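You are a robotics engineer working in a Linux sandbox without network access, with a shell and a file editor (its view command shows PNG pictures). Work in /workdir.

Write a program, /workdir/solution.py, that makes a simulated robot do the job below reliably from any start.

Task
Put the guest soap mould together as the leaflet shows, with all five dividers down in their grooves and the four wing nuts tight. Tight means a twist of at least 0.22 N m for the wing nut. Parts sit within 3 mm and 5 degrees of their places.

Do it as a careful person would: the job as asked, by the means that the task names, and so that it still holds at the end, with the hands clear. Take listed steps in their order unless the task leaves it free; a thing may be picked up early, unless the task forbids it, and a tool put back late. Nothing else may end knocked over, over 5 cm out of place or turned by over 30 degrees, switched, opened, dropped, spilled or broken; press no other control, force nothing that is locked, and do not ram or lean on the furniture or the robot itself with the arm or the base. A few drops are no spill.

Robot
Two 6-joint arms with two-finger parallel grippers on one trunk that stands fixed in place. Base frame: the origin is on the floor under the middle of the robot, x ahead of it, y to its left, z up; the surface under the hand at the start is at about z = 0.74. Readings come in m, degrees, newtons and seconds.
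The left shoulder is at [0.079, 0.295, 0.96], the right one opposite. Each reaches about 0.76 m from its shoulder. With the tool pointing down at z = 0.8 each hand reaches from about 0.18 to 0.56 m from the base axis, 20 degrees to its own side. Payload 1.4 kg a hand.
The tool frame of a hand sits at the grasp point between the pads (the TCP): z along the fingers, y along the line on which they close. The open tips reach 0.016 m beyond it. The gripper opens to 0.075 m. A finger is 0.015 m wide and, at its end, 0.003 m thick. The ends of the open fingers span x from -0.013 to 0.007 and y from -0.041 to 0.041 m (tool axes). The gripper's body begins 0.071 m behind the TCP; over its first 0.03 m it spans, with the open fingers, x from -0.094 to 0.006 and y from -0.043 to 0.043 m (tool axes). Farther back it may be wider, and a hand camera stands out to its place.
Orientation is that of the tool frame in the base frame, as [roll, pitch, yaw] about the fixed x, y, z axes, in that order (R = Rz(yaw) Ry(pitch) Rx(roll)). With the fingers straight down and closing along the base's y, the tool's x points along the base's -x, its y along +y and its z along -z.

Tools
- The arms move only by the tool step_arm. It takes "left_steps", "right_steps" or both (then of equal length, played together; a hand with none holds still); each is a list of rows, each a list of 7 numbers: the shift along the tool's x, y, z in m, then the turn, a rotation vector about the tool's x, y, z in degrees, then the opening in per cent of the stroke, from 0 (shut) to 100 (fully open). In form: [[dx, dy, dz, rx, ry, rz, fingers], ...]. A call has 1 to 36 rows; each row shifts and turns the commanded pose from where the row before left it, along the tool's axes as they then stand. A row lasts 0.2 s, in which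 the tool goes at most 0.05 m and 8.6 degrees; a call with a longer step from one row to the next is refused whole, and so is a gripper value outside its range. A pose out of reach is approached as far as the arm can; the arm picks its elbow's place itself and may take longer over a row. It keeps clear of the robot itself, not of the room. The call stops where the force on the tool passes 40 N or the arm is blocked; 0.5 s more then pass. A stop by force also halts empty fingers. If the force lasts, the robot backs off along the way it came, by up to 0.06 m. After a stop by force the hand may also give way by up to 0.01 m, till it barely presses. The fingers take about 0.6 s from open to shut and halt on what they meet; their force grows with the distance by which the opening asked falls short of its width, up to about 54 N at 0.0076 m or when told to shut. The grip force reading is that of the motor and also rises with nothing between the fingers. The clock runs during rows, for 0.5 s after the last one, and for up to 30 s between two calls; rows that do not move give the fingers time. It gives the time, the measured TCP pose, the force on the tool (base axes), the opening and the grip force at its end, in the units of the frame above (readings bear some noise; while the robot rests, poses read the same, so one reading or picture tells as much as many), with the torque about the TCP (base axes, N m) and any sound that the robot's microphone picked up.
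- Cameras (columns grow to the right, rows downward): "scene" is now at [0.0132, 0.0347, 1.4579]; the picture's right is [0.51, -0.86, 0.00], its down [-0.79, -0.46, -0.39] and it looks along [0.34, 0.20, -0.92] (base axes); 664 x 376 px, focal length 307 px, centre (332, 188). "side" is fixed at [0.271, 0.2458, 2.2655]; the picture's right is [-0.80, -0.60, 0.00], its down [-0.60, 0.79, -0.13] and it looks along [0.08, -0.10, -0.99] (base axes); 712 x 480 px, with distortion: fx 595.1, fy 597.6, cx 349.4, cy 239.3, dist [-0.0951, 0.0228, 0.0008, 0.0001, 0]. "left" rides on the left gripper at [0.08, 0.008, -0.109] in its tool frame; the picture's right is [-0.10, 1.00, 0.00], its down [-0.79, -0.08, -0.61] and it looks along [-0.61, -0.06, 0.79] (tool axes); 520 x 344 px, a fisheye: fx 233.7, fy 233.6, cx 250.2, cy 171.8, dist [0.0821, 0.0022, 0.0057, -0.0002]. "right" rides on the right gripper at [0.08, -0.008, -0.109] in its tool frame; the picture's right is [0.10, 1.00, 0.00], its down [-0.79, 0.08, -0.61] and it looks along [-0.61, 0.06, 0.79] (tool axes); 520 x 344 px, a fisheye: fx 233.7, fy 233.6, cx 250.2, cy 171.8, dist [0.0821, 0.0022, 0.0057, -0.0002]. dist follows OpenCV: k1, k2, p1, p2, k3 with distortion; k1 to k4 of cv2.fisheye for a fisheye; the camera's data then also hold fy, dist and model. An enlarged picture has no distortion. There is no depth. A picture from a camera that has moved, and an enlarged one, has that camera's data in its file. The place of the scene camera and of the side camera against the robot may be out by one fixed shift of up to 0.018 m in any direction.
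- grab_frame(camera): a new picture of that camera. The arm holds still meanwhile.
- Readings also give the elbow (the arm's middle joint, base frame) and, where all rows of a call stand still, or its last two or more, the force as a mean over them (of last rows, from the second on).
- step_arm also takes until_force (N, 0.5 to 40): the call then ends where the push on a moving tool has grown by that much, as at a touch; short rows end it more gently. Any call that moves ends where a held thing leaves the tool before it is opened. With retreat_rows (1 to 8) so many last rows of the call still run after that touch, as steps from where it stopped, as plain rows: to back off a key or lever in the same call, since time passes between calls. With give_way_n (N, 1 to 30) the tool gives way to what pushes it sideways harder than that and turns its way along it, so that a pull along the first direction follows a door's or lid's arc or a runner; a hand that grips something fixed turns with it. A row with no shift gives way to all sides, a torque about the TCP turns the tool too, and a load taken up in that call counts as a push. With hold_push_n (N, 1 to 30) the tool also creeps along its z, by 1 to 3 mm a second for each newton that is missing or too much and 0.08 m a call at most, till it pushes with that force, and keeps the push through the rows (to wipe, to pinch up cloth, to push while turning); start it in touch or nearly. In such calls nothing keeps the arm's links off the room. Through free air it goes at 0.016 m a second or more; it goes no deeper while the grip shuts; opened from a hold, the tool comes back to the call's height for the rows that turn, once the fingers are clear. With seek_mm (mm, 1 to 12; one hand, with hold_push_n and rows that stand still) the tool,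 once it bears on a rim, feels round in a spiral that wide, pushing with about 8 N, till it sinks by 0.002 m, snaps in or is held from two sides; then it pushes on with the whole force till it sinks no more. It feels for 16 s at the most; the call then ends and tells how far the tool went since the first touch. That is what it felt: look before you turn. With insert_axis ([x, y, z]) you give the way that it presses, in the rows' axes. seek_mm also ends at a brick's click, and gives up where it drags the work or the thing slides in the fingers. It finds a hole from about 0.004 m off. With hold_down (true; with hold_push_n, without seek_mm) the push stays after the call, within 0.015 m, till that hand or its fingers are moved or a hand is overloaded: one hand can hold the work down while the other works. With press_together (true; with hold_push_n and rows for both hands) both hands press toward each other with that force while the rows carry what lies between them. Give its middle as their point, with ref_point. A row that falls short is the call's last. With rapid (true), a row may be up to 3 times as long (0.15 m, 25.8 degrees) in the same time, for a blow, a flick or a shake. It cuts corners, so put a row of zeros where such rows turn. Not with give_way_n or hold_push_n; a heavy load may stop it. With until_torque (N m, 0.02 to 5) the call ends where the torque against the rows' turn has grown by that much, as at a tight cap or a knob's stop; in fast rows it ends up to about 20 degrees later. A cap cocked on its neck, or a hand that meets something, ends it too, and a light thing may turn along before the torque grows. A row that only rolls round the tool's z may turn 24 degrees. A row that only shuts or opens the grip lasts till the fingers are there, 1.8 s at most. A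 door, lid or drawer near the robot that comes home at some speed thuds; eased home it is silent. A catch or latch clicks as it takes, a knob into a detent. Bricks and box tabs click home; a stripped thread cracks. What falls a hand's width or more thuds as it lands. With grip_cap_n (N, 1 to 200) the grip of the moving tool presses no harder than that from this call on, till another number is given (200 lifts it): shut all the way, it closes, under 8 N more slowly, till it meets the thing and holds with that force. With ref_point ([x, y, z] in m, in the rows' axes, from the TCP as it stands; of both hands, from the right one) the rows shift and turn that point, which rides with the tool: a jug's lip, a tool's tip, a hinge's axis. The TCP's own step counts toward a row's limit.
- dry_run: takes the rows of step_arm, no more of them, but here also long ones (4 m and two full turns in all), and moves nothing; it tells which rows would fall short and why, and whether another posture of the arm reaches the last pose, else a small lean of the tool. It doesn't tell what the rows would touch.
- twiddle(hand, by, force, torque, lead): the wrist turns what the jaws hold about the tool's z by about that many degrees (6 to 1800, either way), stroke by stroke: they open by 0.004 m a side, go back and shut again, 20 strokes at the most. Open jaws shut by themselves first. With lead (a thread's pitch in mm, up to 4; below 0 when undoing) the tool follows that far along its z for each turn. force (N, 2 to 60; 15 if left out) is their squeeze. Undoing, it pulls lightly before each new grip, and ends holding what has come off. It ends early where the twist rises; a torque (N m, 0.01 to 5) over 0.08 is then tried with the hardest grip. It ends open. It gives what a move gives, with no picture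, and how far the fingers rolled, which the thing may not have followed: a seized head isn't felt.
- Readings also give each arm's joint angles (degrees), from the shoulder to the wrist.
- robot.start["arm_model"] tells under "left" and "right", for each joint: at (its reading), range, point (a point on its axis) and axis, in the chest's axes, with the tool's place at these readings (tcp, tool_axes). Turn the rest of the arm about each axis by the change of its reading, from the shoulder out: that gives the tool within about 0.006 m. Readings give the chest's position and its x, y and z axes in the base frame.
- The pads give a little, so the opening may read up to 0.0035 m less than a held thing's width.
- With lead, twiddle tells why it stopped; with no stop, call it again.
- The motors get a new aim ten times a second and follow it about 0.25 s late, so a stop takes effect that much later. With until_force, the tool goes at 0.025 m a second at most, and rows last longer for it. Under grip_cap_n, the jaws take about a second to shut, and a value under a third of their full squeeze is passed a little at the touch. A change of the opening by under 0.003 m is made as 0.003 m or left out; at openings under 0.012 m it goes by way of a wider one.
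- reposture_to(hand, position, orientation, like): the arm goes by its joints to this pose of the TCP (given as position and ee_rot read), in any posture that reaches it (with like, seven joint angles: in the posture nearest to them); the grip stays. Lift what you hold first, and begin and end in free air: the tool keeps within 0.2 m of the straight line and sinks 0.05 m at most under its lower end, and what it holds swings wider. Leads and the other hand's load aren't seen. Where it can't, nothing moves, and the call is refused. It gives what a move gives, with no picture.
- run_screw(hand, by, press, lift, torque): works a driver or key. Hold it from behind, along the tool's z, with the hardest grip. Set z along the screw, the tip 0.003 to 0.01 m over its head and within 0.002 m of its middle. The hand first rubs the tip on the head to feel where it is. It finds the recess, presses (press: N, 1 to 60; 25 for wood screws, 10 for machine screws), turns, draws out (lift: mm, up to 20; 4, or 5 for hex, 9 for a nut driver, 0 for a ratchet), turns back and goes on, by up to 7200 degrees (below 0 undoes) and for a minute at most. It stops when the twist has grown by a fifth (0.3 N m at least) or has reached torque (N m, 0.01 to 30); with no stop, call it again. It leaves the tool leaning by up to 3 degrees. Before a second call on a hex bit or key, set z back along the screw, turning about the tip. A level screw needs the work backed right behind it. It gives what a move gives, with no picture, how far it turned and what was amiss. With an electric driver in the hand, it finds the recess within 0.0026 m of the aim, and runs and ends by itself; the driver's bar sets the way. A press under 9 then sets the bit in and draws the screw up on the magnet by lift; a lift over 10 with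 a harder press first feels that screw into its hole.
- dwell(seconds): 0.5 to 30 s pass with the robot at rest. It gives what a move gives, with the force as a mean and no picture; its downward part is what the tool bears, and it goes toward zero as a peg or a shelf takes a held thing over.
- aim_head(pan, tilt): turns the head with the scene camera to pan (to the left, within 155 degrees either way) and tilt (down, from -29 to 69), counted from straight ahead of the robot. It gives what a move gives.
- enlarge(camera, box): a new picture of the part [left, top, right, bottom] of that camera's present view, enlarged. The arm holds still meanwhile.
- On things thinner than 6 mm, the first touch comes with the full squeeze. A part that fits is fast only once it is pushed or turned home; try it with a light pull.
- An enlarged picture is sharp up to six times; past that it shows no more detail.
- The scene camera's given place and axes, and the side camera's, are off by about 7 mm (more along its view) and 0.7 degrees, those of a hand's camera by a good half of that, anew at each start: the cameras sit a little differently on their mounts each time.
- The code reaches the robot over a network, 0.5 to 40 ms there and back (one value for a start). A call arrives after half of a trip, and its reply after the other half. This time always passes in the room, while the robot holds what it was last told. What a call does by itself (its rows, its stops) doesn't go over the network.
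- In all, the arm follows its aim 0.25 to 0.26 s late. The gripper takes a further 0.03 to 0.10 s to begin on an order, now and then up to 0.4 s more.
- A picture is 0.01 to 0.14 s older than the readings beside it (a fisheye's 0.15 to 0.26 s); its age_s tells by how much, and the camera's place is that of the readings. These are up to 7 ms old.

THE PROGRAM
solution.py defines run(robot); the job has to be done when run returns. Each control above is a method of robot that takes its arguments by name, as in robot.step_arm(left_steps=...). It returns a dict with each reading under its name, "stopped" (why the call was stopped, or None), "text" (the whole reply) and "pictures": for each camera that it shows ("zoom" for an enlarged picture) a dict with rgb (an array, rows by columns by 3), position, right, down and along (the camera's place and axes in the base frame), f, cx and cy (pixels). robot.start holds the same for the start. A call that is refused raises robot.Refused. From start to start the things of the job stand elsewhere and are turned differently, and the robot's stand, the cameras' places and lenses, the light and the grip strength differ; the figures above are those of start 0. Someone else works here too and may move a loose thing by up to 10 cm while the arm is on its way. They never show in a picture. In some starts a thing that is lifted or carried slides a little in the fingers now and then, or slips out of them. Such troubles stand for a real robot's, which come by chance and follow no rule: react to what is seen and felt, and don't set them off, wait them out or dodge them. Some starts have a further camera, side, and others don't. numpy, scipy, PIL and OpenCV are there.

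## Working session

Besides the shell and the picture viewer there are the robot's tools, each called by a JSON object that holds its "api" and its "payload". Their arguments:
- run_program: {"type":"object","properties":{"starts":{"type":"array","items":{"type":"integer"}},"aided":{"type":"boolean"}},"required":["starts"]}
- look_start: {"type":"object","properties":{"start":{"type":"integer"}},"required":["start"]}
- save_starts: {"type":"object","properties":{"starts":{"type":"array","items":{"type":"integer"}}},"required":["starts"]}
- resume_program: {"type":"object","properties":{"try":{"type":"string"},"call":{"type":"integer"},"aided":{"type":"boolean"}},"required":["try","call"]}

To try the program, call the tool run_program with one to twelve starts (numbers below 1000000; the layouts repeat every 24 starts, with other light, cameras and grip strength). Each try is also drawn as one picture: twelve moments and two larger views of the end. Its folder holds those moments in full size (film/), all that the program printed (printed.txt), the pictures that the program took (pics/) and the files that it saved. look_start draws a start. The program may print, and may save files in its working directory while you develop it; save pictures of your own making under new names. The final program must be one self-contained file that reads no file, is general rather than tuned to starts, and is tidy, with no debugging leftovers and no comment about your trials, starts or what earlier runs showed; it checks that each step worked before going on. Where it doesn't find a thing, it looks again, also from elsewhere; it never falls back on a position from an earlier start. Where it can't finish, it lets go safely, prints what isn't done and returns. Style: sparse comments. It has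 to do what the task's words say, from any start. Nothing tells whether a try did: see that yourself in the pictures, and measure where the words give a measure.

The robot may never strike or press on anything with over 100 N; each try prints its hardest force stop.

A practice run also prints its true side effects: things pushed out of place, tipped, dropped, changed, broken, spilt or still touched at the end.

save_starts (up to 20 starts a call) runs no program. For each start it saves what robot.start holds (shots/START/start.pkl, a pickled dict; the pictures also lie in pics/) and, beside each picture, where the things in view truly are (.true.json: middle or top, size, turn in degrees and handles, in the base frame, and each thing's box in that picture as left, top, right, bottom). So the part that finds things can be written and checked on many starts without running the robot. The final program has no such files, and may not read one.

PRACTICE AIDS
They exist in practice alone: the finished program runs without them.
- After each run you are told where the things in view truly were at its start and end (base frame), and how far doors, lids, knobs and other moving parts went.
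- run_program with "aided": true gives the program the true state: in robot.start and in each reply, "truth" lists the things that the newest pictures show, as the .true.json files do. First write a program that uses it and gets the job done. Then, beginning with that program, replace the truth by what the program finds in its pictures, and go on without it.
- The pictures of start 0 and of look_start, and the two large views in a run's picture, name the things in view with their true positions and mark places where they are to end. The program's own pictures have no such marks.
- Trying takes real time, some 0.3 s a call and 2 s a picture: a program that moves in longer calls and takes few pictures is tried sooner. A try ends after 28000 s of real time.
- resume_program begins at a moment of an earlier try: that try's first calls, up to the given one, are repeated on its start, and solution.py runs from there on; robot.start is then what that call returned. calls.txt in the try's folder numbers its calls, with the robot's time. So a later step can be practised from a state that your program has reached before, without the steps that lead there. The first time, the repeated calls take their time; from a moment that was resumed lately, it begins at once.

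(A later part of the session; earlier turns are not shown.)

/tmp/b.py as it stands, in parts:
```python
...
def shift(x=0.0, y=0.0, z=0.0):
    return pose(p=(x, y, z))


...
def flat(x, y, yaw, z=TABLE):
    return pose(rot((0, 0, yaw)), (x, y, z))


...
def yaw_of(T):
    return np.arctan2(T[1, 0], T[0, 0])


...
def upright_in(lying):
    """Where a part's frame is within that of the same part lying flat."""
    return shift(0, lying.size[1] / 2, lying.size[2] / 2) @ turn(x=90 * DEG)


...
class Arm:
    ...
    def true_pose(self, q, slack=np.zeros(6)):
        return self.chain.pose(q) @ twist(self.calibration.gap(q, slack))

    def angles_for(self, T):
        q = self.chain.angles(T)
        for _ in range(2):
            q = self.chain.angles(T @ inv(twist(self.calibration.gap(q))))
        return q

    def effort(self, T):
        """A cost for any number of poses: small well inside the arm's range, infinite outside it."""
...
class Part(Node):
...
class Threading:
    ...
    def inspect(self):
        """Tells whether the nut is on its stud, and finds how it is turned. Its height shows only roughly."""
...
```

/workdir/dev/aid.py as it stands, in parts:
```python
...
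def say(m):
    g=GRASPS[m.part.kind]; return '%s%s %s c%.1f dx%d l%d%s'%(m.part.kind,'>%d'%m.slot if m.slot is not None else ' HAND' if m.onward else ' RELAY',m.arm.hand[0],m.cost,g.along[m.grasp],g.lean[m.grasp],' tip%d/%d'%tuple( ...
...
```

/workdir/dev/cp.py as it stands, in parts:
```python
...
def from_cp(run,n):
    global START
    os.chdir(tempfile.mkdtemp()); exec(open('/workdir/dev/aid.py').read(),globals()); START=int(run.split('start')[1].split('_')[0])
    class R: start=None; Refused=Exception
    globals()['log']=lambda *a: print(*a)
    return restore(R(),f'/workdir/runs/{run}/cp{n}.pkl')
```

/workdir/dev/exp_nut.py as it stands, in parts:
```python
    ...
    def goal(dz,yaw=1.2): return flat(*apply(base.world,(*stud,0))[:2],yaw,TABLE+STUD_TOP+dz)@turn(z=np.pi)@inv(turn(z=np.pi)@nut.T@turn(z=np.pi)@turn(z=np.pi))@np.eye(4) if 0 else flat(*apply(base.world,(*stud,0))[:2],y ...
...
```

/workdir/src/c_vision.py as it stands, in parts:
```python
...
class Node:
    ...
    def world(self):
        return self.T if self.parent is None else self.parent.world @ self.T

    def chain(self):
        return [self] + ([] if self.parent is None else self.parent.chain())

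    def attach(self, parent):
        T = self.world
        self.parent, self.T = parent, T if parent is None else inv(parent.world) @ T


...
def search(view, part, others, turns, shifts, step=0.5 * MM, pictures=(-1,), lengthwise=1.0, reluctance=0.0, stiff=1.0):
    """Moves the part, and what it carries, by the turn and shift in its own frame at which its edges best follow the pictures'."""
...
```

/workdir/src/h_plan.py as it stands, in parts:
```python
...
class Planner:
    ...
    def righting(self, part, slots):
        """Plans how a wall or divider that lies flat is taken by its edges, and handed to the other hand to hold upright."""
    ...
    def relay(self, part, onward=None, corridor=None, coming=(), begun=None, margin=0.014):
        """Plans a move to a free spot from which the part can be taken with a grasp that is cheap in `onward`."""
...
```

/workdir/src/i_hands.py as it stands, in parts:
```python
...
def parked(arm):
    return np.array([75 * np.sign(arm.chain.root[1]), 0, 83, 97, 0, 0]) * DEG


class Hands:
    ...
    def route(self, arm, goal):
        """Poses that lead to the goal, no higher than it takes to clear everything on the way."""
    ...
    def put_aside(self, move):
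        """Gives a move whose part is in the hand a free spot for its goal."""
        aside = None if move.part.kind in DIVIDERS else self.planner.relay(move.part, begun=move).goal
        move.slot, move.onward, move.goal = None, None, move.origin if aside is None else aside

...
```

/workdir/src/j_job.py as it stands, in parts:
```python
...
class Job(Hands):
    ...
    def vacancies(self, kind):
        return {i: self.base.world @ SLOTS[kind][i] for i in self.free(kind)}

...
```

```bash
cd /workdir && awk '$2>=104 && $2<=131' runs/045_start107/log.txt | cut -c1-200 | head -40; sed -n '/^class Fit/,/^def swing_onto/p' src/c_vision.py
```

```text
 382  104   . fit16 l [-0.4  0.7  0.2 -0.2 -0.1 -0.1] ba:0.92/315 lo:0.79/59 lo:0.73/146 sh:0.70/102 sh:0.73/132
 382  104   confirm base 0.92/315 across 0.76/259
 382  104    base off model [ 6.06 -7.2   0.01 -0.01 -0.03  3.53]
 382  104 checkpoint
 405  107   . fit17 l [-1.2  0.7  1.5  0.  -0.  -0.1] ba:0.66/182 ba:0.89/131 ra:0.48/15 ye:0.85/67 ye:0.70/100 bl:0.40/38 bl:0.34/28 bl:0.72/79
 405  107   confirm base 0.66/182 across 0.87/169
 406  108    reach [-1.31  0.82 -1.39 -0.03 -0.34 -0.05] [-1.31  0.82 -1.39 -0.03 -0.34 -0.05] [0.4 0.1 0.2]
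 407  109    reach [-0.75  0.34 -1.59  0.23 -0.2  -0.12] [-0.75  0.34 -1.59  0.23 -0.2  -0.12] [0.5 0.2 0.5]
 413  112 dragged [-89.82   5.64   0.05] [-77.38  10.27   2.28] width 0.0049 force [ 6.13 -0.25  1.84]
 420  117   . fit18 l [ 1.3  0.7  0.8 -0.2 -0.2  0.1] ba:0.36/121 ba:0.95/140 ba:0.95/121 ye:0.78/110 ye:0.74/125 bl:0.45/41
 420  117   confirm base 0.36/121 across 0.62/176
 420  117 TROUBLE the base is not where it was
 434  130   review base 0.9782016348773842
 435  130   review rack 0.844139650872818
 440  130 STOCK [] [('long', [0.608, 0.315]), ('long', [0.407, 0.252]), ('short', [0.534, 0.356]), ('short', [0.357, 0.364]), ('bar', [0.364, -0.176]), ('bar', [0.244, -0.175]), ('nut', [0.293, -0.246
 440  130   truth []
 440  130 checkpoint
 447  130 MOVE bar RELAY r c4.3 dx10 l-10
class Fit:
    """Moves the loose nodes until the parts' edges lie on those in the views.

    `loose` maps a node to its sigmas or covariance, or to a pair of that and its expected pose.
    """

    def __init__(self, views, parts, loose, scenery=(), reaches=(4, 2, 1, 0.5)):
        self.nodes = list(loose)
        self.priors = [v if isinstance(v, tuple) else (v, n.T.copy()) for n, v in loose.items()]
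        others = list(parts) + [p for p in scenery if p not in parts]
        edges = None
        for i, reach in enumerate(reaches):
            if i % 2 == 0:
                edges = [(view, part, visible_edges(part, view, others)) for view in views for part in parts]
            self.matches = []
            for view, part, e in edges:
                for picture in view.pictures:
                    m = find_edges(picture, inv(view.camera.world) @ part.world, e, reach * MM)
                    if m is not None:
                        m.update(view=view, part=part, picture=picture, X=e["X"][m["index"]], rim=e["rim"][m["index"]],
                                 outline=(e["rim"] | (e["colour"] == GREY))[m["index"]], across=np.abs(e["along"][m["index"], 0]) < 0.99)
                        self.matches.append(m)
            for narrow in (1.0, 0.5, 0.3):
                self.step(reach * MM * narrow)

    def step(self, tolerance):
        n = 6 * len(self.nodes)
        H, g = np.zeros((n, n)), np.zeros(n)
        for m in self.matches:
            camera, picture = m["view"].camera, m["picture"]
            world = apply(m["part"].world, m["X"])
            X = apply(inv(camera.world), world)
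            uv = picture.project(X)
            error = np.sum((uv - m["uv"]) * m["normal"], 1)
            slope = np.stack([np.sum((picture.project(X + 1e-5 * e) - uv) * m["normal"], 1) / 1e-5 for e in np.eye(3)], 1)
            slope = slope @ camera.world[:3, :3].T
            noise = np.hypot(0.35, m["scale"] * np.where(m["rim"], 0.10, 0.25) * MM)
            weight = m["worth"] / (1 + (error / np.hypot(noise, tolerance * m["scale"])) ** 2) ** 2 / noise ** 2 / 6
            J = np.zeros((len(X), n))
            for sign, chain in ((1, m["part"].chain()), (-1, camera.chain())):
                for node in chain:
                    if node in self.nodes:
                        k = 6 * self.nodes.index(node)
                        local = slope @ node.world[:3, :3]
                        J[:, k:k + 6] += sign * np.hstack([local, np.cross(apply(inv(node.world), world), local)])
            H += J.T @ (J * weight[:, None])
            g += J.T @ (weight * error)
            m.update(error=error, J=J, weight=weight, slope=slope)
        for k, (node, (sigma, expected)) in enumerate(zip(self.nodes, self.priors)):
            k = slice(6 * k, 6 * k + 6)
            A = np.kron(np.eye(2), expected[:3, :3].T @ node.T[:3, :3])
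            W = A.T @ np.linalg.inv(sigma if sigma.ndim == 2 else np.diag(sigma ** 2 + 1e-12))
            H[k, k] += W @ A
            g[k] += W @ untwist(inv(expected) @ node.T)
        self.cov = np.linalg.inv(H)
        for node, d in zip(self.nodes, (-self.cov @ g).reshape(-1, 6)):
            node.T = node.T @ twist(d)

    def support(self, *parts, across=False):
        """The share of the parts' outline, or of their crosswise edges, that lies on edges of the picture; and how many points do."""
        hits = [((m["worth"] > 0.15) & (np.abs(m["error"]) < np.hypot(0.8, 0.5 * MM * m["scale"])))[m["across" if across else "outline"]]
                for m in self.matches if m["part"] in parts]
        hits = np.concatenate(hits) if hits else np.zeros(0)
        return (hits.mean() if len(hits) else 0.0), int(hits.sum())

    def doubt(self, node):
        k = 6 * self.nodes.index(node)
        return self.cov[k:k + 6, k:k + 6]


def swing_onto(view, parts, node, span=7 * DEG):
```

```bash
cd /workdir && python3 - <<'E'
import glob,re
for f in sorted(glob.glob('runs/0[34]*/log.txt')):
    if int(f[5:8])<31: continue
    L=open(f).read().split('\n')
    for i,l in enumerate(L):
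        m=re.search(r'confirm (\w+) ([\d.]+)/(\d+) across ([\d.]+)/(\d+)',l)
        if m and (float(m[2])<0.52 or int(m[3])<20):
            fit=[x for x in L[max(0,i-6):i] if '. fit' in x]
            rev=[x for x in L[i:i+6] if 'review base' in x]
            print(f[5:-8],l[5:].strip(),'|',fit[-1].split(']')[1][:60] if fit else '', '|', 'T' if 'TROUBLE' in L[i+1] else '', rev[0].split('base')[1][:5] if rev else '')
E
```

```text
033_start39 494   confirm bar 0.00/0 across 0.00/0 |  ba:0.95/122 ye:0.70/19 ye:0.70/19 bl:0.94/32 bl:0.69/11 lo: | T  0.78
035_start44 697   confirm nut 0.22/55 across 0.26/108 |  ba:0.95/248 lo:0.95/116 lo:0.71/52 ba:0.14/3 ba:0.83/111 ye | T  0.75
035_start46 98   confirm nut 0.22/50 across 0.25/98 |  ba:0.67/143 ra:0.78/21 ye:0.81/83 ye:0.55/24 nu:0.22/50 | T  0.98
035_start65 872   confirm nut 0.00/0 across 0.00/0 |  sh:0.55/21 ba:0.89/90 ra:0.81/52 nu:0.93/43 nu:0.88/106 | T  0.73
035_start65 895   confirm nut 0.00/0 across 0.00/0 |  sh:0.87/20 ba:0.85/99 ra:0.84/66 nu:0.96/45 nu:0.88/105 | T  0.73
035_start65 918   confirm nut 0.00/0 across 0.00/0 |  ba:0.87/103 ra:0.84/74 nu:0.70/37 nu:0.97/111 | T  0.72
035_start65 937   confirm nut 0.00/0 across 0.00/0 |  ba:0.88/107 ra:0.92/91 nu:0.65/53 nu:0.85/98 | T  0.73
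036_start49 772   confirm nut 0.28/71 across 0.16/72 |  nu:0.28/71 | T  0.76
036_start54 63   confirm bar 0.07/7 across 0.12/5 |  ba:0.96/152 sh:0.46/22 ba:0.07/7 ye:0.66/31 | T  0.98
036_start55 40   confirm bar 0.00/0 across 0.00/0 |  ba:0.92/45 lo:0.69/192 lo:0.61/123 sh:0.98/65 sh:0.90/44 ba | T  0.90
036_start55 92   confirm base 0.43/98 across 0.55/148 |  ba:0.43/98 ba:0.80/70 ra:0.76/44 ye:0.91/125 ye:0.94/92 bl: | T  0.78
036_start55 108   confirm base 0.47/107 across 0.48/129 |  ba:0.47/107 ba:0.80/70 ra:0.68/39 ye:0.91/126 ye:0.81/78 bl |  
036_start57 79   confirm nut 0.05/6 across 0.09/16 |  ba:0.71/135 ba:0.88/103 ye:0.81/25 ye:0.79/44 nu:0.05/6 nu: | T  0.98
038_start104 176   confirm nut 0.00/0 across 0.00/0 |  ba:0.99/123 ba:0.97/65 ra:0.50/18 ye:0.69/68 ye:0.75/104 bl | T  0.99
038_start106 138   confirm base 0.46/134 across 0.82/164 |  ba:0.46/134 ra:0.93/86 ye:1.00/190 ye:0.79/133 bl:1.00/124  |  
038_start107 114   confirm base 0.44/130 across 0.90/197 |  ba:0.44/130 lo:0.89/141 ba:0.97/143 ba:1.00/59 ra:0.72/39 y | T  0.98
038_start107 224   confirm base 0.45/109 across 0.68/49 |  ba:1.00/26 lo:0.71/132 lo:0.38/83 | T  0.95
038_start107 240   confirm base 0.49/119 across 0.82/56 |  ba:1.00/27 lo:0.71/132 lo:0.43/92 |  
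039_start104 500   confirm base 0.46/257 across 0.76/67 |  lo:0.08/16 lo:0.56/132 sh:0.94/96 sh:0.60/12 ra:0.98/45 ye: |  
039_start106 84   confirm nut 0.23/42 across 0.23/73 |  ba:0.98/224 nu:0.23/42 | T  0.98
044_start100 43   confirm short 0.51/71 across 0.39/22 |  ba:0.69/72 lo:0.77/235 lo:0.93/209 sh:0.80/140 sh:0.51/71 b |  
044_start104 61   confirm bar 0.00/0 across 0.00/0 |  ba:0.80/153 ba:0.00/0 ye:0.69/31 ye:0.84/37 | T  0.79
044_start107 213   confirm base 0.48/124 across 0.74/57 |  ba:1.00/33 lo:0.40/91 lo:0.69/137 |  
045_start107 117   confirm base 0.36/121 across 0.62/176 |  ba:0.36/121 ba:0.95/140 ba:0.95/121 ye:0.78/110 ye:0.74/125 | T  0.97
045_start107 237   confirm base 0.38/82 across 0.51/36 |  ba:1.00/26 lo:0.77/150 lo:0.29/56 | T  0.63
045_start107 253   confirm base 0.39/85 across 0.57/39 |  ba:0.96/27 lo:0.75/146 lo:0.30/58 | T 
```

View /workdir/runs/045_start107/fit018.jpg

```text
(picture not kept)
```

```bash
cd /workdir && sed -n '1,104p;158,330p' src/h_plan.py
```

```text
# ---------------------------------------------------------------- planning

def lattice(solid, spacing=9 * MM):
    """Points on the faces of a solid with eight corners."""
    X = solid.corners.reshape(2, 2, 2, 3)
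    for _ in range(3):
        X = np.moveaxis(np.linspace(X[0], X[1], 2 + int(np.linalg.norm(X[1] - X[0], axis=-1).max() / spacing)), 0, 2)
    X[1:-1, 1:-1, 1:-1] = np.nan
    return X[np.isfinite(X[..., 0])]


@lru_cache(None)
def hand_skin(opening):
    lens = unit(lattice(box(-1, 1, -1, 1, -1, 1), 0.45)) * 0.022 + (0.08, 0, -0.109)
    points = [lens + (0, y, 0) for y in (-0.008, 0.008)] + [lattice(box(-0.094, 0.006, -0.045, 0.045, -0.069, -0.068))]
    points += [lattice(box(-0.09, 0.03, -0.045, 0.045, -0.2, -0.11), 0.03)]
    points += [lattice(solid) + (0, side * opening / 2, 0) for side in (-1, 1) for solid in FINGERS[side].solids[:3]]
    points = np.vstack(points)
    return points[np.unique((points / 0.005).round(), axis=0, return_index=True)[1]]


def spread(T, points):
    return points @ T[..., :3, :3].swapaxes(-1, -2) + T[..., None, :3, 3]


class Ground:
    """The height of everything that the hand must keep clear of."""

    def __init__(self, clutter, parts):
        height = np.full(clutter.shape, TABLE, np.float32)
        for X in sorted((apply(p.world, s.corners) for p in parts for s in p.shape.solids), key=lambda X: X[:, 2].max()):
            paint(height, X, X[:, 2].max())
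        self.heights = {0: np.maximum(height, clutter)}

    def gap(self, T, points, margin):
        if margin not in self.heights:
            self.heights[margin] = cv2.dilate(self.heights[0], disc(margin))
        X = spread(T, points)
        return (X[..., 2] - lookup(self.heights[margin], X)).min(-1)

    def crowding(self, T, points):
        return np.where(self.gap(T, points, 2 * MM) < 0, np.inf, sum(0.6 * (self.gap(T, points, m * MM) < 0) for m in (6, 12)))


def grips(thickness, opening, alongs, heights, leans, yaws=(0, 180)):
    return [(thickness, opening, along, max(height, 1.6 + 5 * abs(np.sin(lean * DEG))), lean, yaw)
            for along, height, lean, yaw in product(alongs, heights, leans, yaws) if height == max(heights) or -30 < lean < 10]


def both_ways(*offsets):
    return sorted({k * x for x in offsets for k in (1, -1)})


def tipped(tip):
    return turn(z=tip[2]) @ turn(x=tip[0])


class Grasps:
    """Tool poses in a part's frame: the fingertips at `along` toward the camera's side and at `height`, leaning by `lean`.

    Where the hand cannot be set square, the closing jaws tip or swivel the part by one of `tips`.
    """

    def __init__(self, rows, tips=(), swivels=(), tall=0, fussy=1.0):
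        self.poses = np.array([turn(z=yaw * DEG) @ shift(-along * MM, 0, height * MM) @ DOWN @ turn(y=lean * DEG) @ shift(z=-TIP)
                               for _, _, along, height, lean, yaw in rows])
        thickness, opening, self.along, height, self.lean, _ = np.array(rows).T
        self.thickness, self.openings, self.tall = thickness * MM, opening * MM, tall * MM
        self.tips = np.array([(a, 0, b) for a in both_ways(0, *tips) for b in both_ways(0, *swivels)]) * DEG
        self.costs = fussy * (((self.along - 8) / 45) ** 2 + ((self.lean + 8) / 25) ** 2 + (height - height.min()) / 18)

    def opening(self, which, tip=(0, 0, 0)):
        return np.round(self.openings[which] + 1.8 * self.tall * np.sin(abs(tip[0])), 3)


LEANS = (15, 0, -10, -18, -26, -34, -42)
STEEP = (0, -12, -20, -28, -36, -42, -48)
GRASPS = dict(long=Grasps(grips(18, 30, both_ways(0, 18, 35, 55, 72), (12, 20), LEANS), (10, 20), tall=42),
              short=Grasps(grips(12, 24, both_ways(0, 12, 32, 46), (13, 22), LEANS), (10, 20, 28, 34), tall=42),
              yellow=Grasps(grips(3.2, 15, both_ways(14, 26, 58, 70), (24, 33), LEANS)),
              blue=Grasps(grips(3.2, 15, both_ways(0, 7, 36, 44, 52), (28, 34), LEANS)),
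              bar=Grasps(grips(30, 42, both_ways(0, 10, 38, 52, 70), [2], LEANS), (10, 20), tall=15),
              on_edge=Grasps(grips(15, 27, both_ways(0, 20, 45, 65), (14, 20), LEANS), (10, 20), tall=30),
              long_flat=Grasps(grips(42, 54, both_ways(0, 20, 40, 60), [2], LEANS), (10, 20), tall=18),
              short_flat=Grasps(grips(42, 54, both_ways(0, 15, 30, 45), [2], LEANS), (10, 20), tall=12),
              yellow_flat=Grasps(grips(50.4, 62, both_ways(15, 28, 58, 72), [2], LEANS), [10]),
              blue_flat=Grasps(grips(50.4, 62, both_ways(0, 7, 38, 52), [2], LEANS), [10]),
              nut=Grasps(grips(14.6, 33, [0], [0], STEEP) + grips(3.4, 22, [12.5], [9], STEEP) + grips(34, 48, [-1], [6], (0, -15), (90, 270))
                         + grips(34, 48, [-5], [6], (-28, -38, -46), (90, 270)), (10, 20), (18, 34), 18),
              stud=Grasps(grips(6, 24, [0], [0], (0, -15, -28, -38), range(0, 360, 20)), fussy=0.3))

STUDS = [np.array([x, y, STUD_TOP]) for x in (-STUD_X, STUD_X) for y in (-STUD_Y, STUD_Y)]
SLOTS = dict(long=[flat(0, -STUD_Y, 0, PLATE), flat(0, STUD_Y, np.pi, PLATE)],
             short=[flat(k * END_X, 0, k * np.pi / 2, PLATE) for k in (-1, 1)],
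             yellow=[flat(0, k * CELL_Y, 0, PLATE) for k in (-1, 1)],
             blue=[flat(k * CELL_X, 0, np.pi / 2, PLATE) for k in (0, -1, 1)],
             bar=[flat(k * STUD_X, 0, np.pi / 2, PLATE + WALL_H) for k in (-1, 1)],
             nut=[flat(x, y, 0, PLATE + WALL_H + BAR_H) for x, y, _ in STUDS])
ENTRY = dict(long=STUD_TOP - PLATE, short=WALL_H, yellow=WALL_H, blue=SHAPES["yellow"].size[2],
             bar=STUD_TOP - PLATE - WALL_H, nut=STUD_TOP - PLATE - WALL_H - BAR_H)
TOPPLE = dict(on_edge=shift(y=-0.018) @ turn(x=-38 * DEG) @ shift(y=-BAR_H / 2))
SIGHT = np.linspace((0.012, 0, -0.01), (0.08, 0, -0.125), 20)
class Move:
    """One arm takes a part with a grasp, tipped if need be, and sets it down at a pose."""

    def __init__(self, cost, part, arm, grasp, tip, goal, slot=None):
        self.cost, self.part, self.arm, self.grasp, self.tip, self.goal, self.slot = cost, part, arm, grasp, tip, goal, slot
        self.origin, self.tries, self.onward = part.world, 0, None


class Planner:
    def __init__(self, arms, survey):
        self.arms, self.survey, self.parts = arms, survey, survey.parts
        self.failures = {kind: np.zeros((2, len(grasps.costs))) for kind, grasps in GRASPS.items()}
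        self.hemmed_in = set()

    def ground(self, *without, also=()):
        return Ground(self.survey.clutter, [p for p in self.parts if p not in without] + list(also))

    def discourage(self, move):
        """Makes grasps like that of a move that failed a little dearer."""
        grasps = GRASPS[move.part.kind]
        alike = (grasps.along == grasps.along[move.grasp]) * 0.3 + (grasps.lean == grasps.lean[move.grasp]) * 0.3
        self.failures[move.part.kind][self.arms.index(move.arm)] += 0.2 + alike

    def stances(self, kind, poses, ground=None, tip=(0, 0, 0), which=slice(None), dip=0.0):
        """Costs by arm, case and grasp of holding a part at all the poses of a case."""
        T = poses[..., None, :, :, :] @ GRASPS[kind].poses[which, None]
        costs = np.array([arm.effort(T).max(-1) for arm in self.arms])
        if dip:
            costs = np.maximum(costs, [arm.effort(T[..., -1, :, :] @ shift(z=0.02) @ turn(y=dip)) for arm in self.arms])
        if ground:
            openings = GRASPS[kind].opening(which, tip)
            for opening in set(openings):
                ok = np.isfinite(costs).any(0) & (openings == opening)
                costs[:, ok] += ground.crowding(T[ok][:, slice(None) if kind == "nut" else slice(1)], hand_skin(opening)).max(-1)
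                if kind == "nut":
                    costs[:, ok] += 1.5 * (ground.gap(T[ok][:, 0], SIGHT, 2 * MM) < 0)
        return costs

    def descents(self, part, ground, tip, which=slice(None)):
        T = part.world @ tipped(tip)
        return self.stances(part.kind, np.array([T, shift(z=0.025) @ T]), ground, tip, which)

    def pick_cost(self, move):
        return self.descents(move.part, self.ground(move.part), move.tip, [move.grasp])[self.arms.index(move.arm), 0]

    def picks(self, part, ground):
        """Costs by arm and grasp of taking the part from where it is, and by how much it must be tipped."""
        grasps, costs = GRASPS[part.kind], []
        for tip in grasps.tips:
            extra = abs(tip[0]) / (8 * DEG) + tip.any() + np.where(grasps.thickness < 5 * MM, abs(tip[2]) / (30 * DEG), np.inf if tip[2] else 0)
            costs.append(self.descents(part, ground, tip) + extra)
        return np.min(costs, 0) + 0.3 * grasps.costs + self.failures[part.kind], grasps.tips[np.argmin(costs, 0)]

    def fittings(self, kind, slots, ground=None):
        """Costs by arm, slot, way round and grasp of putting a part into slots."""
        grasps = GRASPS[kind]
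        which = np.flatnonzero((grasps.lean > -35) & ((grasps.along == 0) | (kind != "nut")))
        poses = slots[..., None, None, :, :] @ approaches(kind)
        costs = np.full((2,) + poses.shape[:-3] + grasps.costs.shape, np.inf)
        costs[..., which] = self.stances(kind, poses, ground, which=which, dip=7 * DEG * (kind in IN_GROOVES)) + grasps.costs[which]
        return costs

    def options(self, kind, picks, fittings):
        """The cost of each slot for a part, directly or by way of the table."""
        direct = (picks.reshape((2,) + (1,) * (fittings.ndim - 2) + (-1,)) + fittings).min((0, -1, -2))
        return direct if kind in DIVIDERS else np.minimum(direct, picks.min() + fittings.min((0, -1, -2)) + RELAY)

    def next_move(self, parts, slots):
        """Shares the slots (a dict of poses) out among the parts, and plans the move that comes first."""
        kind, names = parts[0].kind, list(slots)
        picks = [self.picks(part, self.ground(part)) for part in parts]
        fittings = self.fittings(kind, np.array([slots[name] for name in names]), self.ground(*[p for p in parts if p.propped]))
        table = np.minimum([self.options(kind, costs, fittings) for costs, _ in picks], 99)
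        for i, j in sorted(zip(*linear_sum_assignment(table)), key=lambda pair: table[pair]):
            total = picks[i][0][:, None] + fittings[:, j]
            a, way, g = np.unravel_index(total.argmin(), total.shape)
            direct = Move(total.min(), parts[i], self.arms[a], g, picks[i][1][a, g], slots[names[j]] @ approaches(kind)[way, int(kind == "nut")], names[j])
            moves = [direct] if direct.cost <= table[i, j] + 1e-6 or kind in DIVIDERS else [direct, self.relay(parts[i], fittings[:, j].min(1))]
            best = min(moves, key=lambda move: move.cost)
            if not np.isfinite(best.cost) and kind not in DIVIDERS and np.isfinite(fittings[:, j].min()) and picks[i][0].min() > 1.5:
                best = self.relay(parts[i])
            if np.isfinite(best.cost):
                return best
        raise Stuck(f"no way to bring a {parts[0].shape.name} to its place")

    def righting(self, part, slots):
        """Plans how a wall or divider that lies flat is taken by its edges, and handed to the other hand to hold upright."""
        kind, ground, upright = LYING[part.kind], self.ground(part), upright_in(part.shape)
        (picks, tips), names = self.picks(part, ground), list(slots)
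        fittings = self.fittings(kind, np.array([slots[name] for name in names]), ground)
        if kind in WALLS:
            fittings[:] = GRASPS[kind].costs
        onward, best = [], Move(np.inf, part, None, 0, None, None)
        for a, poses in enumerate(map(stations, (1, -1))):
            giving = self.stances(part.kind, poses[:, None])[a] + GRASPS[part.kind].costs
            taking = self.stances(kind, poses[:, None] @ upright @ [np.eye(4), shift(z=0.07)])[1 - a] + fittings[1 - a].min((0, 1))
            costs = giving[:, :, None] + taking[:, None] + clashes(part.kind)
            onward.append(costs.min((0, 2)))
            costs += picks[a][:, None]
            if costs.min() < best.cost:
                i, g, h = np.unravel_index(costs.argmin(), costs.shape)
                j, way = np.unravel_index(fittings[1 - a, ..., h].argmin(), fittings.shape[1:3])
                best = Move(costs.min(), part, self.arms[a], g, tips[a, g], poses[i])
                best.onward = Move(0, part, self.arms[1 - a], h, np.zeros(3), slots[names[j]] @ approaches(kind)[way, 0], names[j])
        if best.cost > picks.min() + np.min(onward) + RELAY:
            best = min(best, self.relay(part, np.array(onward)), key=lambda move: move.cost)
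        return best

    def retightening(self, nut):
        fittings = self.fittings("nut", nut.parent.world @ SLOTS["nut"][nut.slot], self.ground(nut))
        a, way, g = np.unravel_index(fittings.argmin(), fittings.shape)
        if not np.isfinite(fittings.min()):
            raise Stuck("a wing nut on its stud is out of reach")
        return Move(fittings.min(), nut, self.arms[a], g, None, nut.parent.world @ SLOTS["nut"][nut.slot] @ approaches("nut")[way, 1], nut.slot)

    def spots(self, kind, ground, corridor, margin):
        """The free places on the table, and a cost for being near its edge or near other things."""
        inland, rim, step = depth_inside(self.survey.table), outline(kind), margin + MM
        x, y, yaw = np.meshgrid(np.arange(0.2, 0.62, step), np.arange(-0.55, 0.7, step), np.arange(0, 360, 15 + 15 * (kind == "nut")) * DEG)
        spots = flats(*(v[lookup(inland, np.stack([x, y], -1)) > 0.016 + margin] for v in (x, y, yaw)))
        spots = spots[ground.gap(spots, rim[::5], margin) > 0]
        spots = spots[(ground.gap(spots, rim, margin) > 0) & (lookup(inland, spread(spots, rim)).min(-1) > margin - CELL)]
        if corridor is not None:
            spots = spots[~lookup(cv2.dilate(corridor, disc(margin)), spread(spots, rim)).any(-1)]
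        return spots, 0.7 * (ground.gap(spots, rim, 0.028) < 0) + 20 * np.maximum(0.06 - lookup(inland, spots[:, :3, 3]), 0)

    def relay(self, part, onward=None, corridor=None, coming=(), begun=None, margin=0.014):
        """Plans a move to a free spot from which the part can be taken with a grasp that is cheap in `onward`."""
        kind, ground = part.kind, self.ground(part, also=coming)
        picks, tips = self.picks(part, self.ground(part))
        if begun:
            picks = np.full_like(picks, np.inf)
            picks[self.arms.index(begun.arm), begun.grasp] = 0
        if onward is None:
            onward = np.tile(2 * GRASPS[kind].costs, (2, 1))
        spots, extra = self.spots("bar" if kind in TOPPLE else kind, ground, corridor, margin)
        extra += 2 * np.linalg.norm(spots[:, :2, 3] - part.middle[:2], axis=1) + RELAY + 0.5 * part.relays
        if kind not in WALLS:
            frail = np.zeros_like(self.survey.table)
            for wall in [p for p in self.parts if p.kind in (*WALLS, *DIVIDERS) and p.slot is None]:
                paint(frail, apply(wall.world, wall.shape.hull.corners), 1)
            frail = cv2.dilate(frail, disc(0.3 * part.shape.size[0]))
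            extra += 8 * part.shape.size[0] / 0.172 * lookup(frail, np.linspace(part.middle, spots[:, :3, 3], 12)).mean(0)
        spots = spots @ TOPPLE.get(kind, np.eye(4))
        legs = [(costs, np.unique(np.argsort(costs, 1)[:, :14])) for costs in (picks, onward + 0.3 * GRASPS[kind].costs + self.failures[kind])]

        def judge(spots, ground):
            cases = np.stack([spots, shift(z=0.03) @ spots], 1) if ground else spots[:, None]
            return [self.stances(kind, cases, ground, which=which) + costs[:, None, which] for costs, which in legs]

        order = np.argsort(extra)
        order = np.r_[order[:3000], order[3000::1 + len(order) // 3000]]
        batches = np.array_split(order, 1 + len(order) // 1000)
        bound = extra[order] + np.concatenate([sum(leg.min((0, 2)) for leg in judge(spots[batch], None)) for batch in batches])
        order, bound = order[np.argsort(bound)], np.sort(bound)
        best = Move(np.inf, part, None, 0, None, None)
        for i in range(0, min(len(order), 1500), 60):
            if not bound[i] < best.cost - 1:
                break
            batch = order[i:i + 60]
            there, back = judge(spots[batch], ground)
            total = extra[batch] + there.min((0, 2)) + back.min((0, 2))
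            k = total.argmin()
            a, g = np.unravel_index(there[:, k].argmin(), there[:, k].shape)
            if total[k] < best.cost:
                best = Move(total[k], part, self.arms[a], legs[0][1][g], tips[a, legs[0][1][g]], spots[batch[k]])
        if best.arm is None and margin > 0.008 and np.isfinite(picks.min()):
            return self.relay(part, onward, corridor, coming, begun, 0.008)
        return best

    def vantages(self, spot):
        """Three poses of one hand, well above everything, from which it sees a spot from other sides than the head."""
        ground, options = self.ground(), {arm: [] for arm in self.arms}
```

```bash
cd /workdir && cat dev/cp.py; cat dev/t20.py | head -40; ls runs/045_start104/cp*; sed -n 60,162p src/e_arm.py
```

```text
import os,tempfile,sys
def from_cp(run,n):
    global START
    os.chdir(tempfile.mkdtemp()); exec(open('/workdir/dev/aid.py').read(),globals()); START=int(run.split('start')[1].split('_')[0])
    class R: start=None; Refused=Exception
    globals()['log']=lambda *a: print(*a)
    return restore(R(),f'/workdir/runs/{run}/cp{n}.pkl')
exec(open('/workdir/dev/cp.py').read())
job=from_cp('040_start96',int(sys.argv[1]))
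for k in LYING:
    t=time.time(); c=clashes(k,0); print(k,c.shape,np.isfinite(c).mean(),(c==0).mean(),time.time()-t)
rng=np.random.default_rng(0)
for k in LYING:
    up=LYING[k]; old=job.eyes.of(up)[0]; i=job.parts.index(old)
    spots,extra=job.planner.spots(k,job.planner.ground(old),None,0.014)
    spots=spots[np.linalg.norm(spots[:,:2,3]-job.base.world[:2,3],axis=1)<0.3]
    for T in spots[rng.choice(len(spots),4)]:
        p=job.parts[i]=Part(k,T); t=time.time(); m=job.planner.righting(p,{j:job.base.world@S for j,S in enumerate(SLOTS[up])})
        print(k,T[:2,3],round(yaw_of(T)/DEG),say(m),m.onward and (say(m.onward),m.goal[:3,3],round(yaw_of(m.goal)/DEG),m.goal[:3,2]),'%.1fs'%(time.time()-t))
    job.parts[i]=old
runs/045_start104/cp109.pkl
runs/045_start104/cp12.pkl
runs/045_start104/cp130.pkl
runs/045_start104/cp143.pkl
runs/045_start104/cp157.pkl
runs/045_start104/cp171.pkl
runs/045_start104/cp192.pkl
runs/045_start104/cp208.pkl
runs/045_start104/cp221.pkl
runs/045_start104/cp255.pkl
runs/045_start104/cp56.pkl
runs/045_start104/cp75.pkl
runs/045_start104/cp88.pkl
        H = self.features(q, slack)
        before = H @ self.cov @ H.T
        gain = self.cov @ H.T @ np.linalg.inv(before)
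        self.state += gain @ change
        self.cov -= gain @ (before - doubt) @ gain.T


class Arm:
    def __init__(self, robot, hand):
        self.robot, self.hand = robot, hand
        self.chain = Chain(robot.start, hand)
        self.calibration = Calibration(self.chain)
        self.aim = reading_pose(robot.start, hand)
        self.q = self.chain.angles(self.aim)
        self.slack = np.zeros(6)
        self.opening = STROKE
        self.tool = Node(self.aim)
        self.camera = Node(inv(self.aim) @ Picture(robot.start["pictures"][hand]).given, parent=self.tool)
        self.fingers = [Node(np.eye(4), FINGERS[side], self.tool) for side in (-1, 1)]
        self.bodies = self.fingers + [Node(np.eye(4), PALM, self.tool)]
        self.held, self.grasped = None, 0.0
        self.still = True
        self.note(robot.start, [])

    def note(self, reply, path):
        """Takes in a reply, and follows the play in the gears along the path that led to it."""
        q = self.chain.angles(reading_pose(reply, self.hand))
        motor, link = self.q, self.q + self.slack
        for aim in path:
            motor = np.clip(motor, aim - FRICTION, aim + FRICTION)
            link = np.clip(link, motor - PLAY, motor + PLAY)
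        self.slack = np.clip(link - q, -PLAY, PLAY)
        self.calibration.travel(np.linalg.norm((q - self.q) * (0.4, 0.4, 0.3, 0.2, 0.2, 0.1)))
        self.q, self.reply = q, reply
        self.width = reply[self.hand + "_gripper_width"]
        self.force = np.array(reply.get(self.hand + "_mean force", reply[self.hand + "_force"]))
        self.torque = np.array(reply[self.hand + "_torque"])
        self.tool.T = self.true_pose(q, self.slack)
        for side, node in zip((-1, 1), self.fingers):
            node.T = shift(y=side * (self.width + (1.0 * MM if self.held else 0)) / 2)

    def resume(self):
        """Makes the commanded pose the measured one."""
        self.aim = self.chain.pose(self.q)
        position, orientation, like = (list(self.reply[f"{self.hand}_{key}"]) for key in ("position", "ee_rot", "joint angles"))
        with suppress(self.robot.Refused):
            self.note(self.robot.reposture_to(hand=self.hand, position=position, orientation=orientation, like=like), [])

    def true_pose(self, q, slack=np.zeros(6)):
        return self.chain.pose(q) @ twist(self.calibration.gap(q, slack))

    def angles_for(self, T):
        q = self.chain.angles(T)
        for _ in range(2):
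            q = self.chain.angles(T @ inv(twist(self.calibration.gap(q))))
        return q

    def effort(self, T):
        """A cost for any number of poses: small well inside the arm's range, infinite outside it."""
        T = T.copy()
        T[..., :3, 3] -= self.calibration.state[17:20]
        q, spare = self.chain.solve(T)
        q = q - self.calibration.state[:6]
        spare = np.minimum(spare, self.chain.links[:2].sum() * (1 - np.cos(np.maximum(q[..., 2], 0) / 2)))
        room = np.minimum(q - self.chain.limits[:, 0], np.minimum(self.chain.limits[:, 1], FOLDED) - q).min(-1)
        clear = np.maximum(*(np.tensordot(KNUCKLES, T[..., i, :], (1, -1)) - PLATFORM[i] for i in (0, 2))).min(0)
        margins = (1.5, spare / 0.035), (4, spare / 0.014), (1, room / (16 * DEG)), (6, (clear - 0.01) / 0.022)
        cost = sum(weight * np.clip(1 - left, 0, 1) ** 2 for weight, left in margins)
        return np.where((spare > 0.005) & (room > 4 * DEG) & (clear > 0.01), cost, np.inf)

    def strides(self, q, goal, pace):
        step = untwist(inv(self.chain.pose(q)) @ self.chain.pose(goal))
        return max(np.linalg.norm(step[:3]) / (0.045 * pace), np.linalg.norm(step[3:]) / (8 * DEG * max(pace, 1)))

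    def rows(self, path):
        rows = []
        for q in path:
            T = self.chain.pose(q)
            step = untwist(inv(self.aim) @ T)
            rows.append([*map(float, step[:3]), *map(float, step[3:] / DEG), float(100 * self.opening / STROKE)])
            self.aim = T
        return rows

    def run(self, path, **options):
        return play({self: path}, **options)

    def wait(self, rows=2, **options):
        return self.run([self.chain.angles(self.aim)] * rows, **options)

    def jaws(self, opening):
        self.opening = opening
        return self.wait(3)

    def track(self, poses):
        """Joint aims that lead the joints' friction along these true poses."""
        path = np.array([self.q] + [self.angles_for(T) for T in poses])
        lead = np.zeros(6)
        aims = []
        for before, q in zip(path, path[1:]):
            lead = np.clip(lead + 4 * (q - before), -FRICTION, FRICTION)
            aims.append(q + lead)
        return aims
```

```bash
cd /workdir && cat > dev/t22.py <<'E'
exec(open('/workdir/dev/cp.py').read())
job=from_cp('045_start104',255)
p=job.eyes.of('long_flat')[0]; m=job.planner.righting(p,job.vacancies('long')); o=m.onward
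print(say(m),say(o),m.goal[:3,3],round(yaw_of(m.goal)/DEG))
part=o.part=Part('long',m.goal@upright_in(p.shape)); job.parts[job.parts.index(p)]=part
arm=o.arm; arm.tool.T=part.world@GRASPS['long'].poses[o.grasp]; arm.q=arm.angles_for(arm.tool.T); print(arm.q/DEG,arm.chain.limits.T/DEG)
part.attach(arm.tool); arm.held=part; arm.width=0.018; arm.opening=0
o.origin=flat(*m.origin[:2,3],yaw_of(m.origin))
r=job.planner.relay(part,begun=o); print(r.cost,r.goal)
job.put_aside(o); G=shift(z=0.02)@o.goal@inv(part.T); print(arm.effort(G[None]),arm.angles_for(G)/DEG)
try: job.route(arm,G); print('route ok')
except Trouble as e: print(e)
E
python3 dev/t22.py; cat src/d_chain.py
```

```text
long_flat HAND l c2.2 dx-20 l0 long_flat>0 r c0.0 dx0 l-10 [0.34 0.   0.89] -30
[ 47.38   7.93 124.35   1.98 -20.96 -99.9 ] [[-160.5   -87.98  -11.79  -74.23  -88.   -118.  ]
 [ 160.5   118.02  161.21  101.77   88.    118.  ]]
5.381608455291852 [[-0.97  0.26  0.    0.4 ]
 [-0.26 -0.97  0.   -0.16]
 [ 0.    0.    1.    0.74]
 [ 0.    0.    0.    1.  ]]
[0.] [20.85 45.35 72.28 56.7  -0.54  4.15]
route ok


# ---------------------------------------------------------------- kinematics

def reading_pose(reply, hand):
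    return pose(Rotation.from_euler("xyz", reply[hand + "_ee_rot"], degrees=True).as_matrix(), reply[hand + "_position"])


class Chain:
    """One arm's geometry. The angles are swing, shoulder, elbow (0 when straight), wrist pitch, wrist roll and twist."""

    def __init__(self, start, hand):
        model, used = start["arm_model"][hand], [0, 1, 3, 4, 5, 6]
        chest = np.array(start["chest position"])
        P, last = np.array(model["point"])[used] + chest, unit(np.array(model["axis"][6]))
        tool = pose(nearest_rotation(np.array(model["tool_axes"]).T), chest + model["tcp"])
        wrist = P[5] + last * ((P[4] - P[5]) @ last)
        self.root = np.r_[P[0, :2], P[1, 2]]
        self.offset = np.linalg.norm(P[1, :2] - P[0, :2])
        self.links = np.linalg.norm(np.diff([P[1], P[2], P[3], wrist], axis=0), axis=1)
        self.hand = -apply(inv(tool), wrist) * (1, 0, 1)
        self.limits = np.radians(model["range"])[used]
        self.limits[1:4] += (self.angles(tool) - np.radians(model["at"])[used])[1:4, None]
        self.limits[[0, 4, 5]] -= self.limits[[0, 4, 5]].mean(1, keepdims=True)

    def frames(self, q):
        """The tool's pose, and a point and the axis of each joint."""
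        out, side = np.array([np.cos(q[0]), np.sin(q[0]), 0]), np.array([-np.sin(q[0]), np.cos(q[0]), 0])
        pitch = np.cumsum(q[1:4])
        steps = self.links[:, None] * (np.outer(np.sin(pitch), out) + np.outer(np.cos(pitch), UP))
        P = np.cumsum(np.vstack([self.root, self.offset * out, steps, np.zeros(3)]), 0)
        W = rot(q[0] * UP) @ rot((0, pitch[2], 0))
        R = W @ rot((q[4], 0, 0)) @ rot(q[5] * UP)
        return pose(R, P[5] + R @ self.hand), P, np.array([UP, side, side, side, W[:, 0], R[:, 2]])

    def pose(self, q):
        return self.frames(q)[0]

    def solve(self, T):
        """The angles for any number of poses, and how much reach is left over in metres."""
        R = T[..., :3, :3]
        wrist = T[..., :3, 3] - R @ self.hand - self.root
        swing = np.arctan2(wrist[..., 1], wrist[..., 0])
        c, s = np.cos(swing)[..., None], np.sin(swing)[..., None]
        out, side = c * R[..., 0, :] + s * R[..., 1, :], c * R[..., 1, :] - s * R[..., 0, :]
        pitch = np.arctan2(out[..., 2], R[..., 2, 2]) % (2 * np.pi)
        a, b, w = self.links
        r = np.hypot(wrist[..., 0], wrist[..., 1]) - self.offset - w * np.sin(pitch)
        z = wrist[..., 2] - w * np.cos(pitch)
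        elbow = np.arccos(np.clip((r * r + z * z - a * a - b * b) / (2 * a * b), -1, 1))
        shoulder = np.arctan2(r, z) - np.arctan2(b * np.sin(elbow), a + b * np.cos(elbow))
        q = [swing, shoulder, elbow, pitch - shoulder - elbow, -np.arcsin(np.clip(side[..., 2], -1, 1)),
             np.arctan2(side[..., 0], side[..., 1])]
        return np.stack(q, -1), a + b - np.hypot(r, z)

    def angles(self, T):
        return self.solve(T)[0]
```

```bash
cd /workdir && sed -n '/^27[6-9]\|^28[0-4]/p' runs/045_start104/calls.txt | cut -c1-200; cat >> dev/t22.py <<'E'
g=m.arm; g.tool.T=m.goal@GRASPS['long_flat'].poses[m.grasp]@shift(z=-0.06); g.q=g.angles_for(g.tool.T); g.opening=g.width=0.054
print(g.q/DEG)
import inspect
src=inspect.getsource(Hands.route).replace("            best = min(","            print(radii,lift.max(),spare.min(),strain/DEG,len(path)); best = min(")
import textwrap; exec(textwrap.dedent(src))
for a in (g,arm):
    try: route(job,a,a.true_pose(parked(a))); print('ok')
    except Trouble as e: print(e)
E
python3 dev/t22.py | tail -12
```

```text
276 678.2 s grab_frame
277 680.4 s step_arm
278 681.8 s step_arm
279 682.5 s step_arm
280 683.9 s step_arm
281 686.0 s step_arm
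282 693.0 s step_arm
283 697.6 s step_arm
284 700.1 s step_arm
route ok
[-23.92  52.12  30.47 104.31  38.39  10.22]
(0, 1) 0.0 0.018126169890524846 5.533023373765201 53
(0.26, 0.46) 0.0 0.018126169890524846 5.533023373765201 59
(0.26, 0.4) 0.0 0.018126169890524846 5.533023373765201 60
(0.3, 0.34) 0.0 0.018126169890524846 5.533023373765201 68
ok
(0, 1) 0.1158727929084301 0.03536194136356918 27.99865397714852 57
(0.26, 0.46) 0.1096314750870969 0.034265417775184714 26.706754440737875 60
(0.26, 0.4) 0.1096314750870969 0.034265417775184714 26.706754440737875 60
(0.3, 0.34) 0.1096314750870969 0.028487403708575054 27.836656186224396 67
the way is blocked
```

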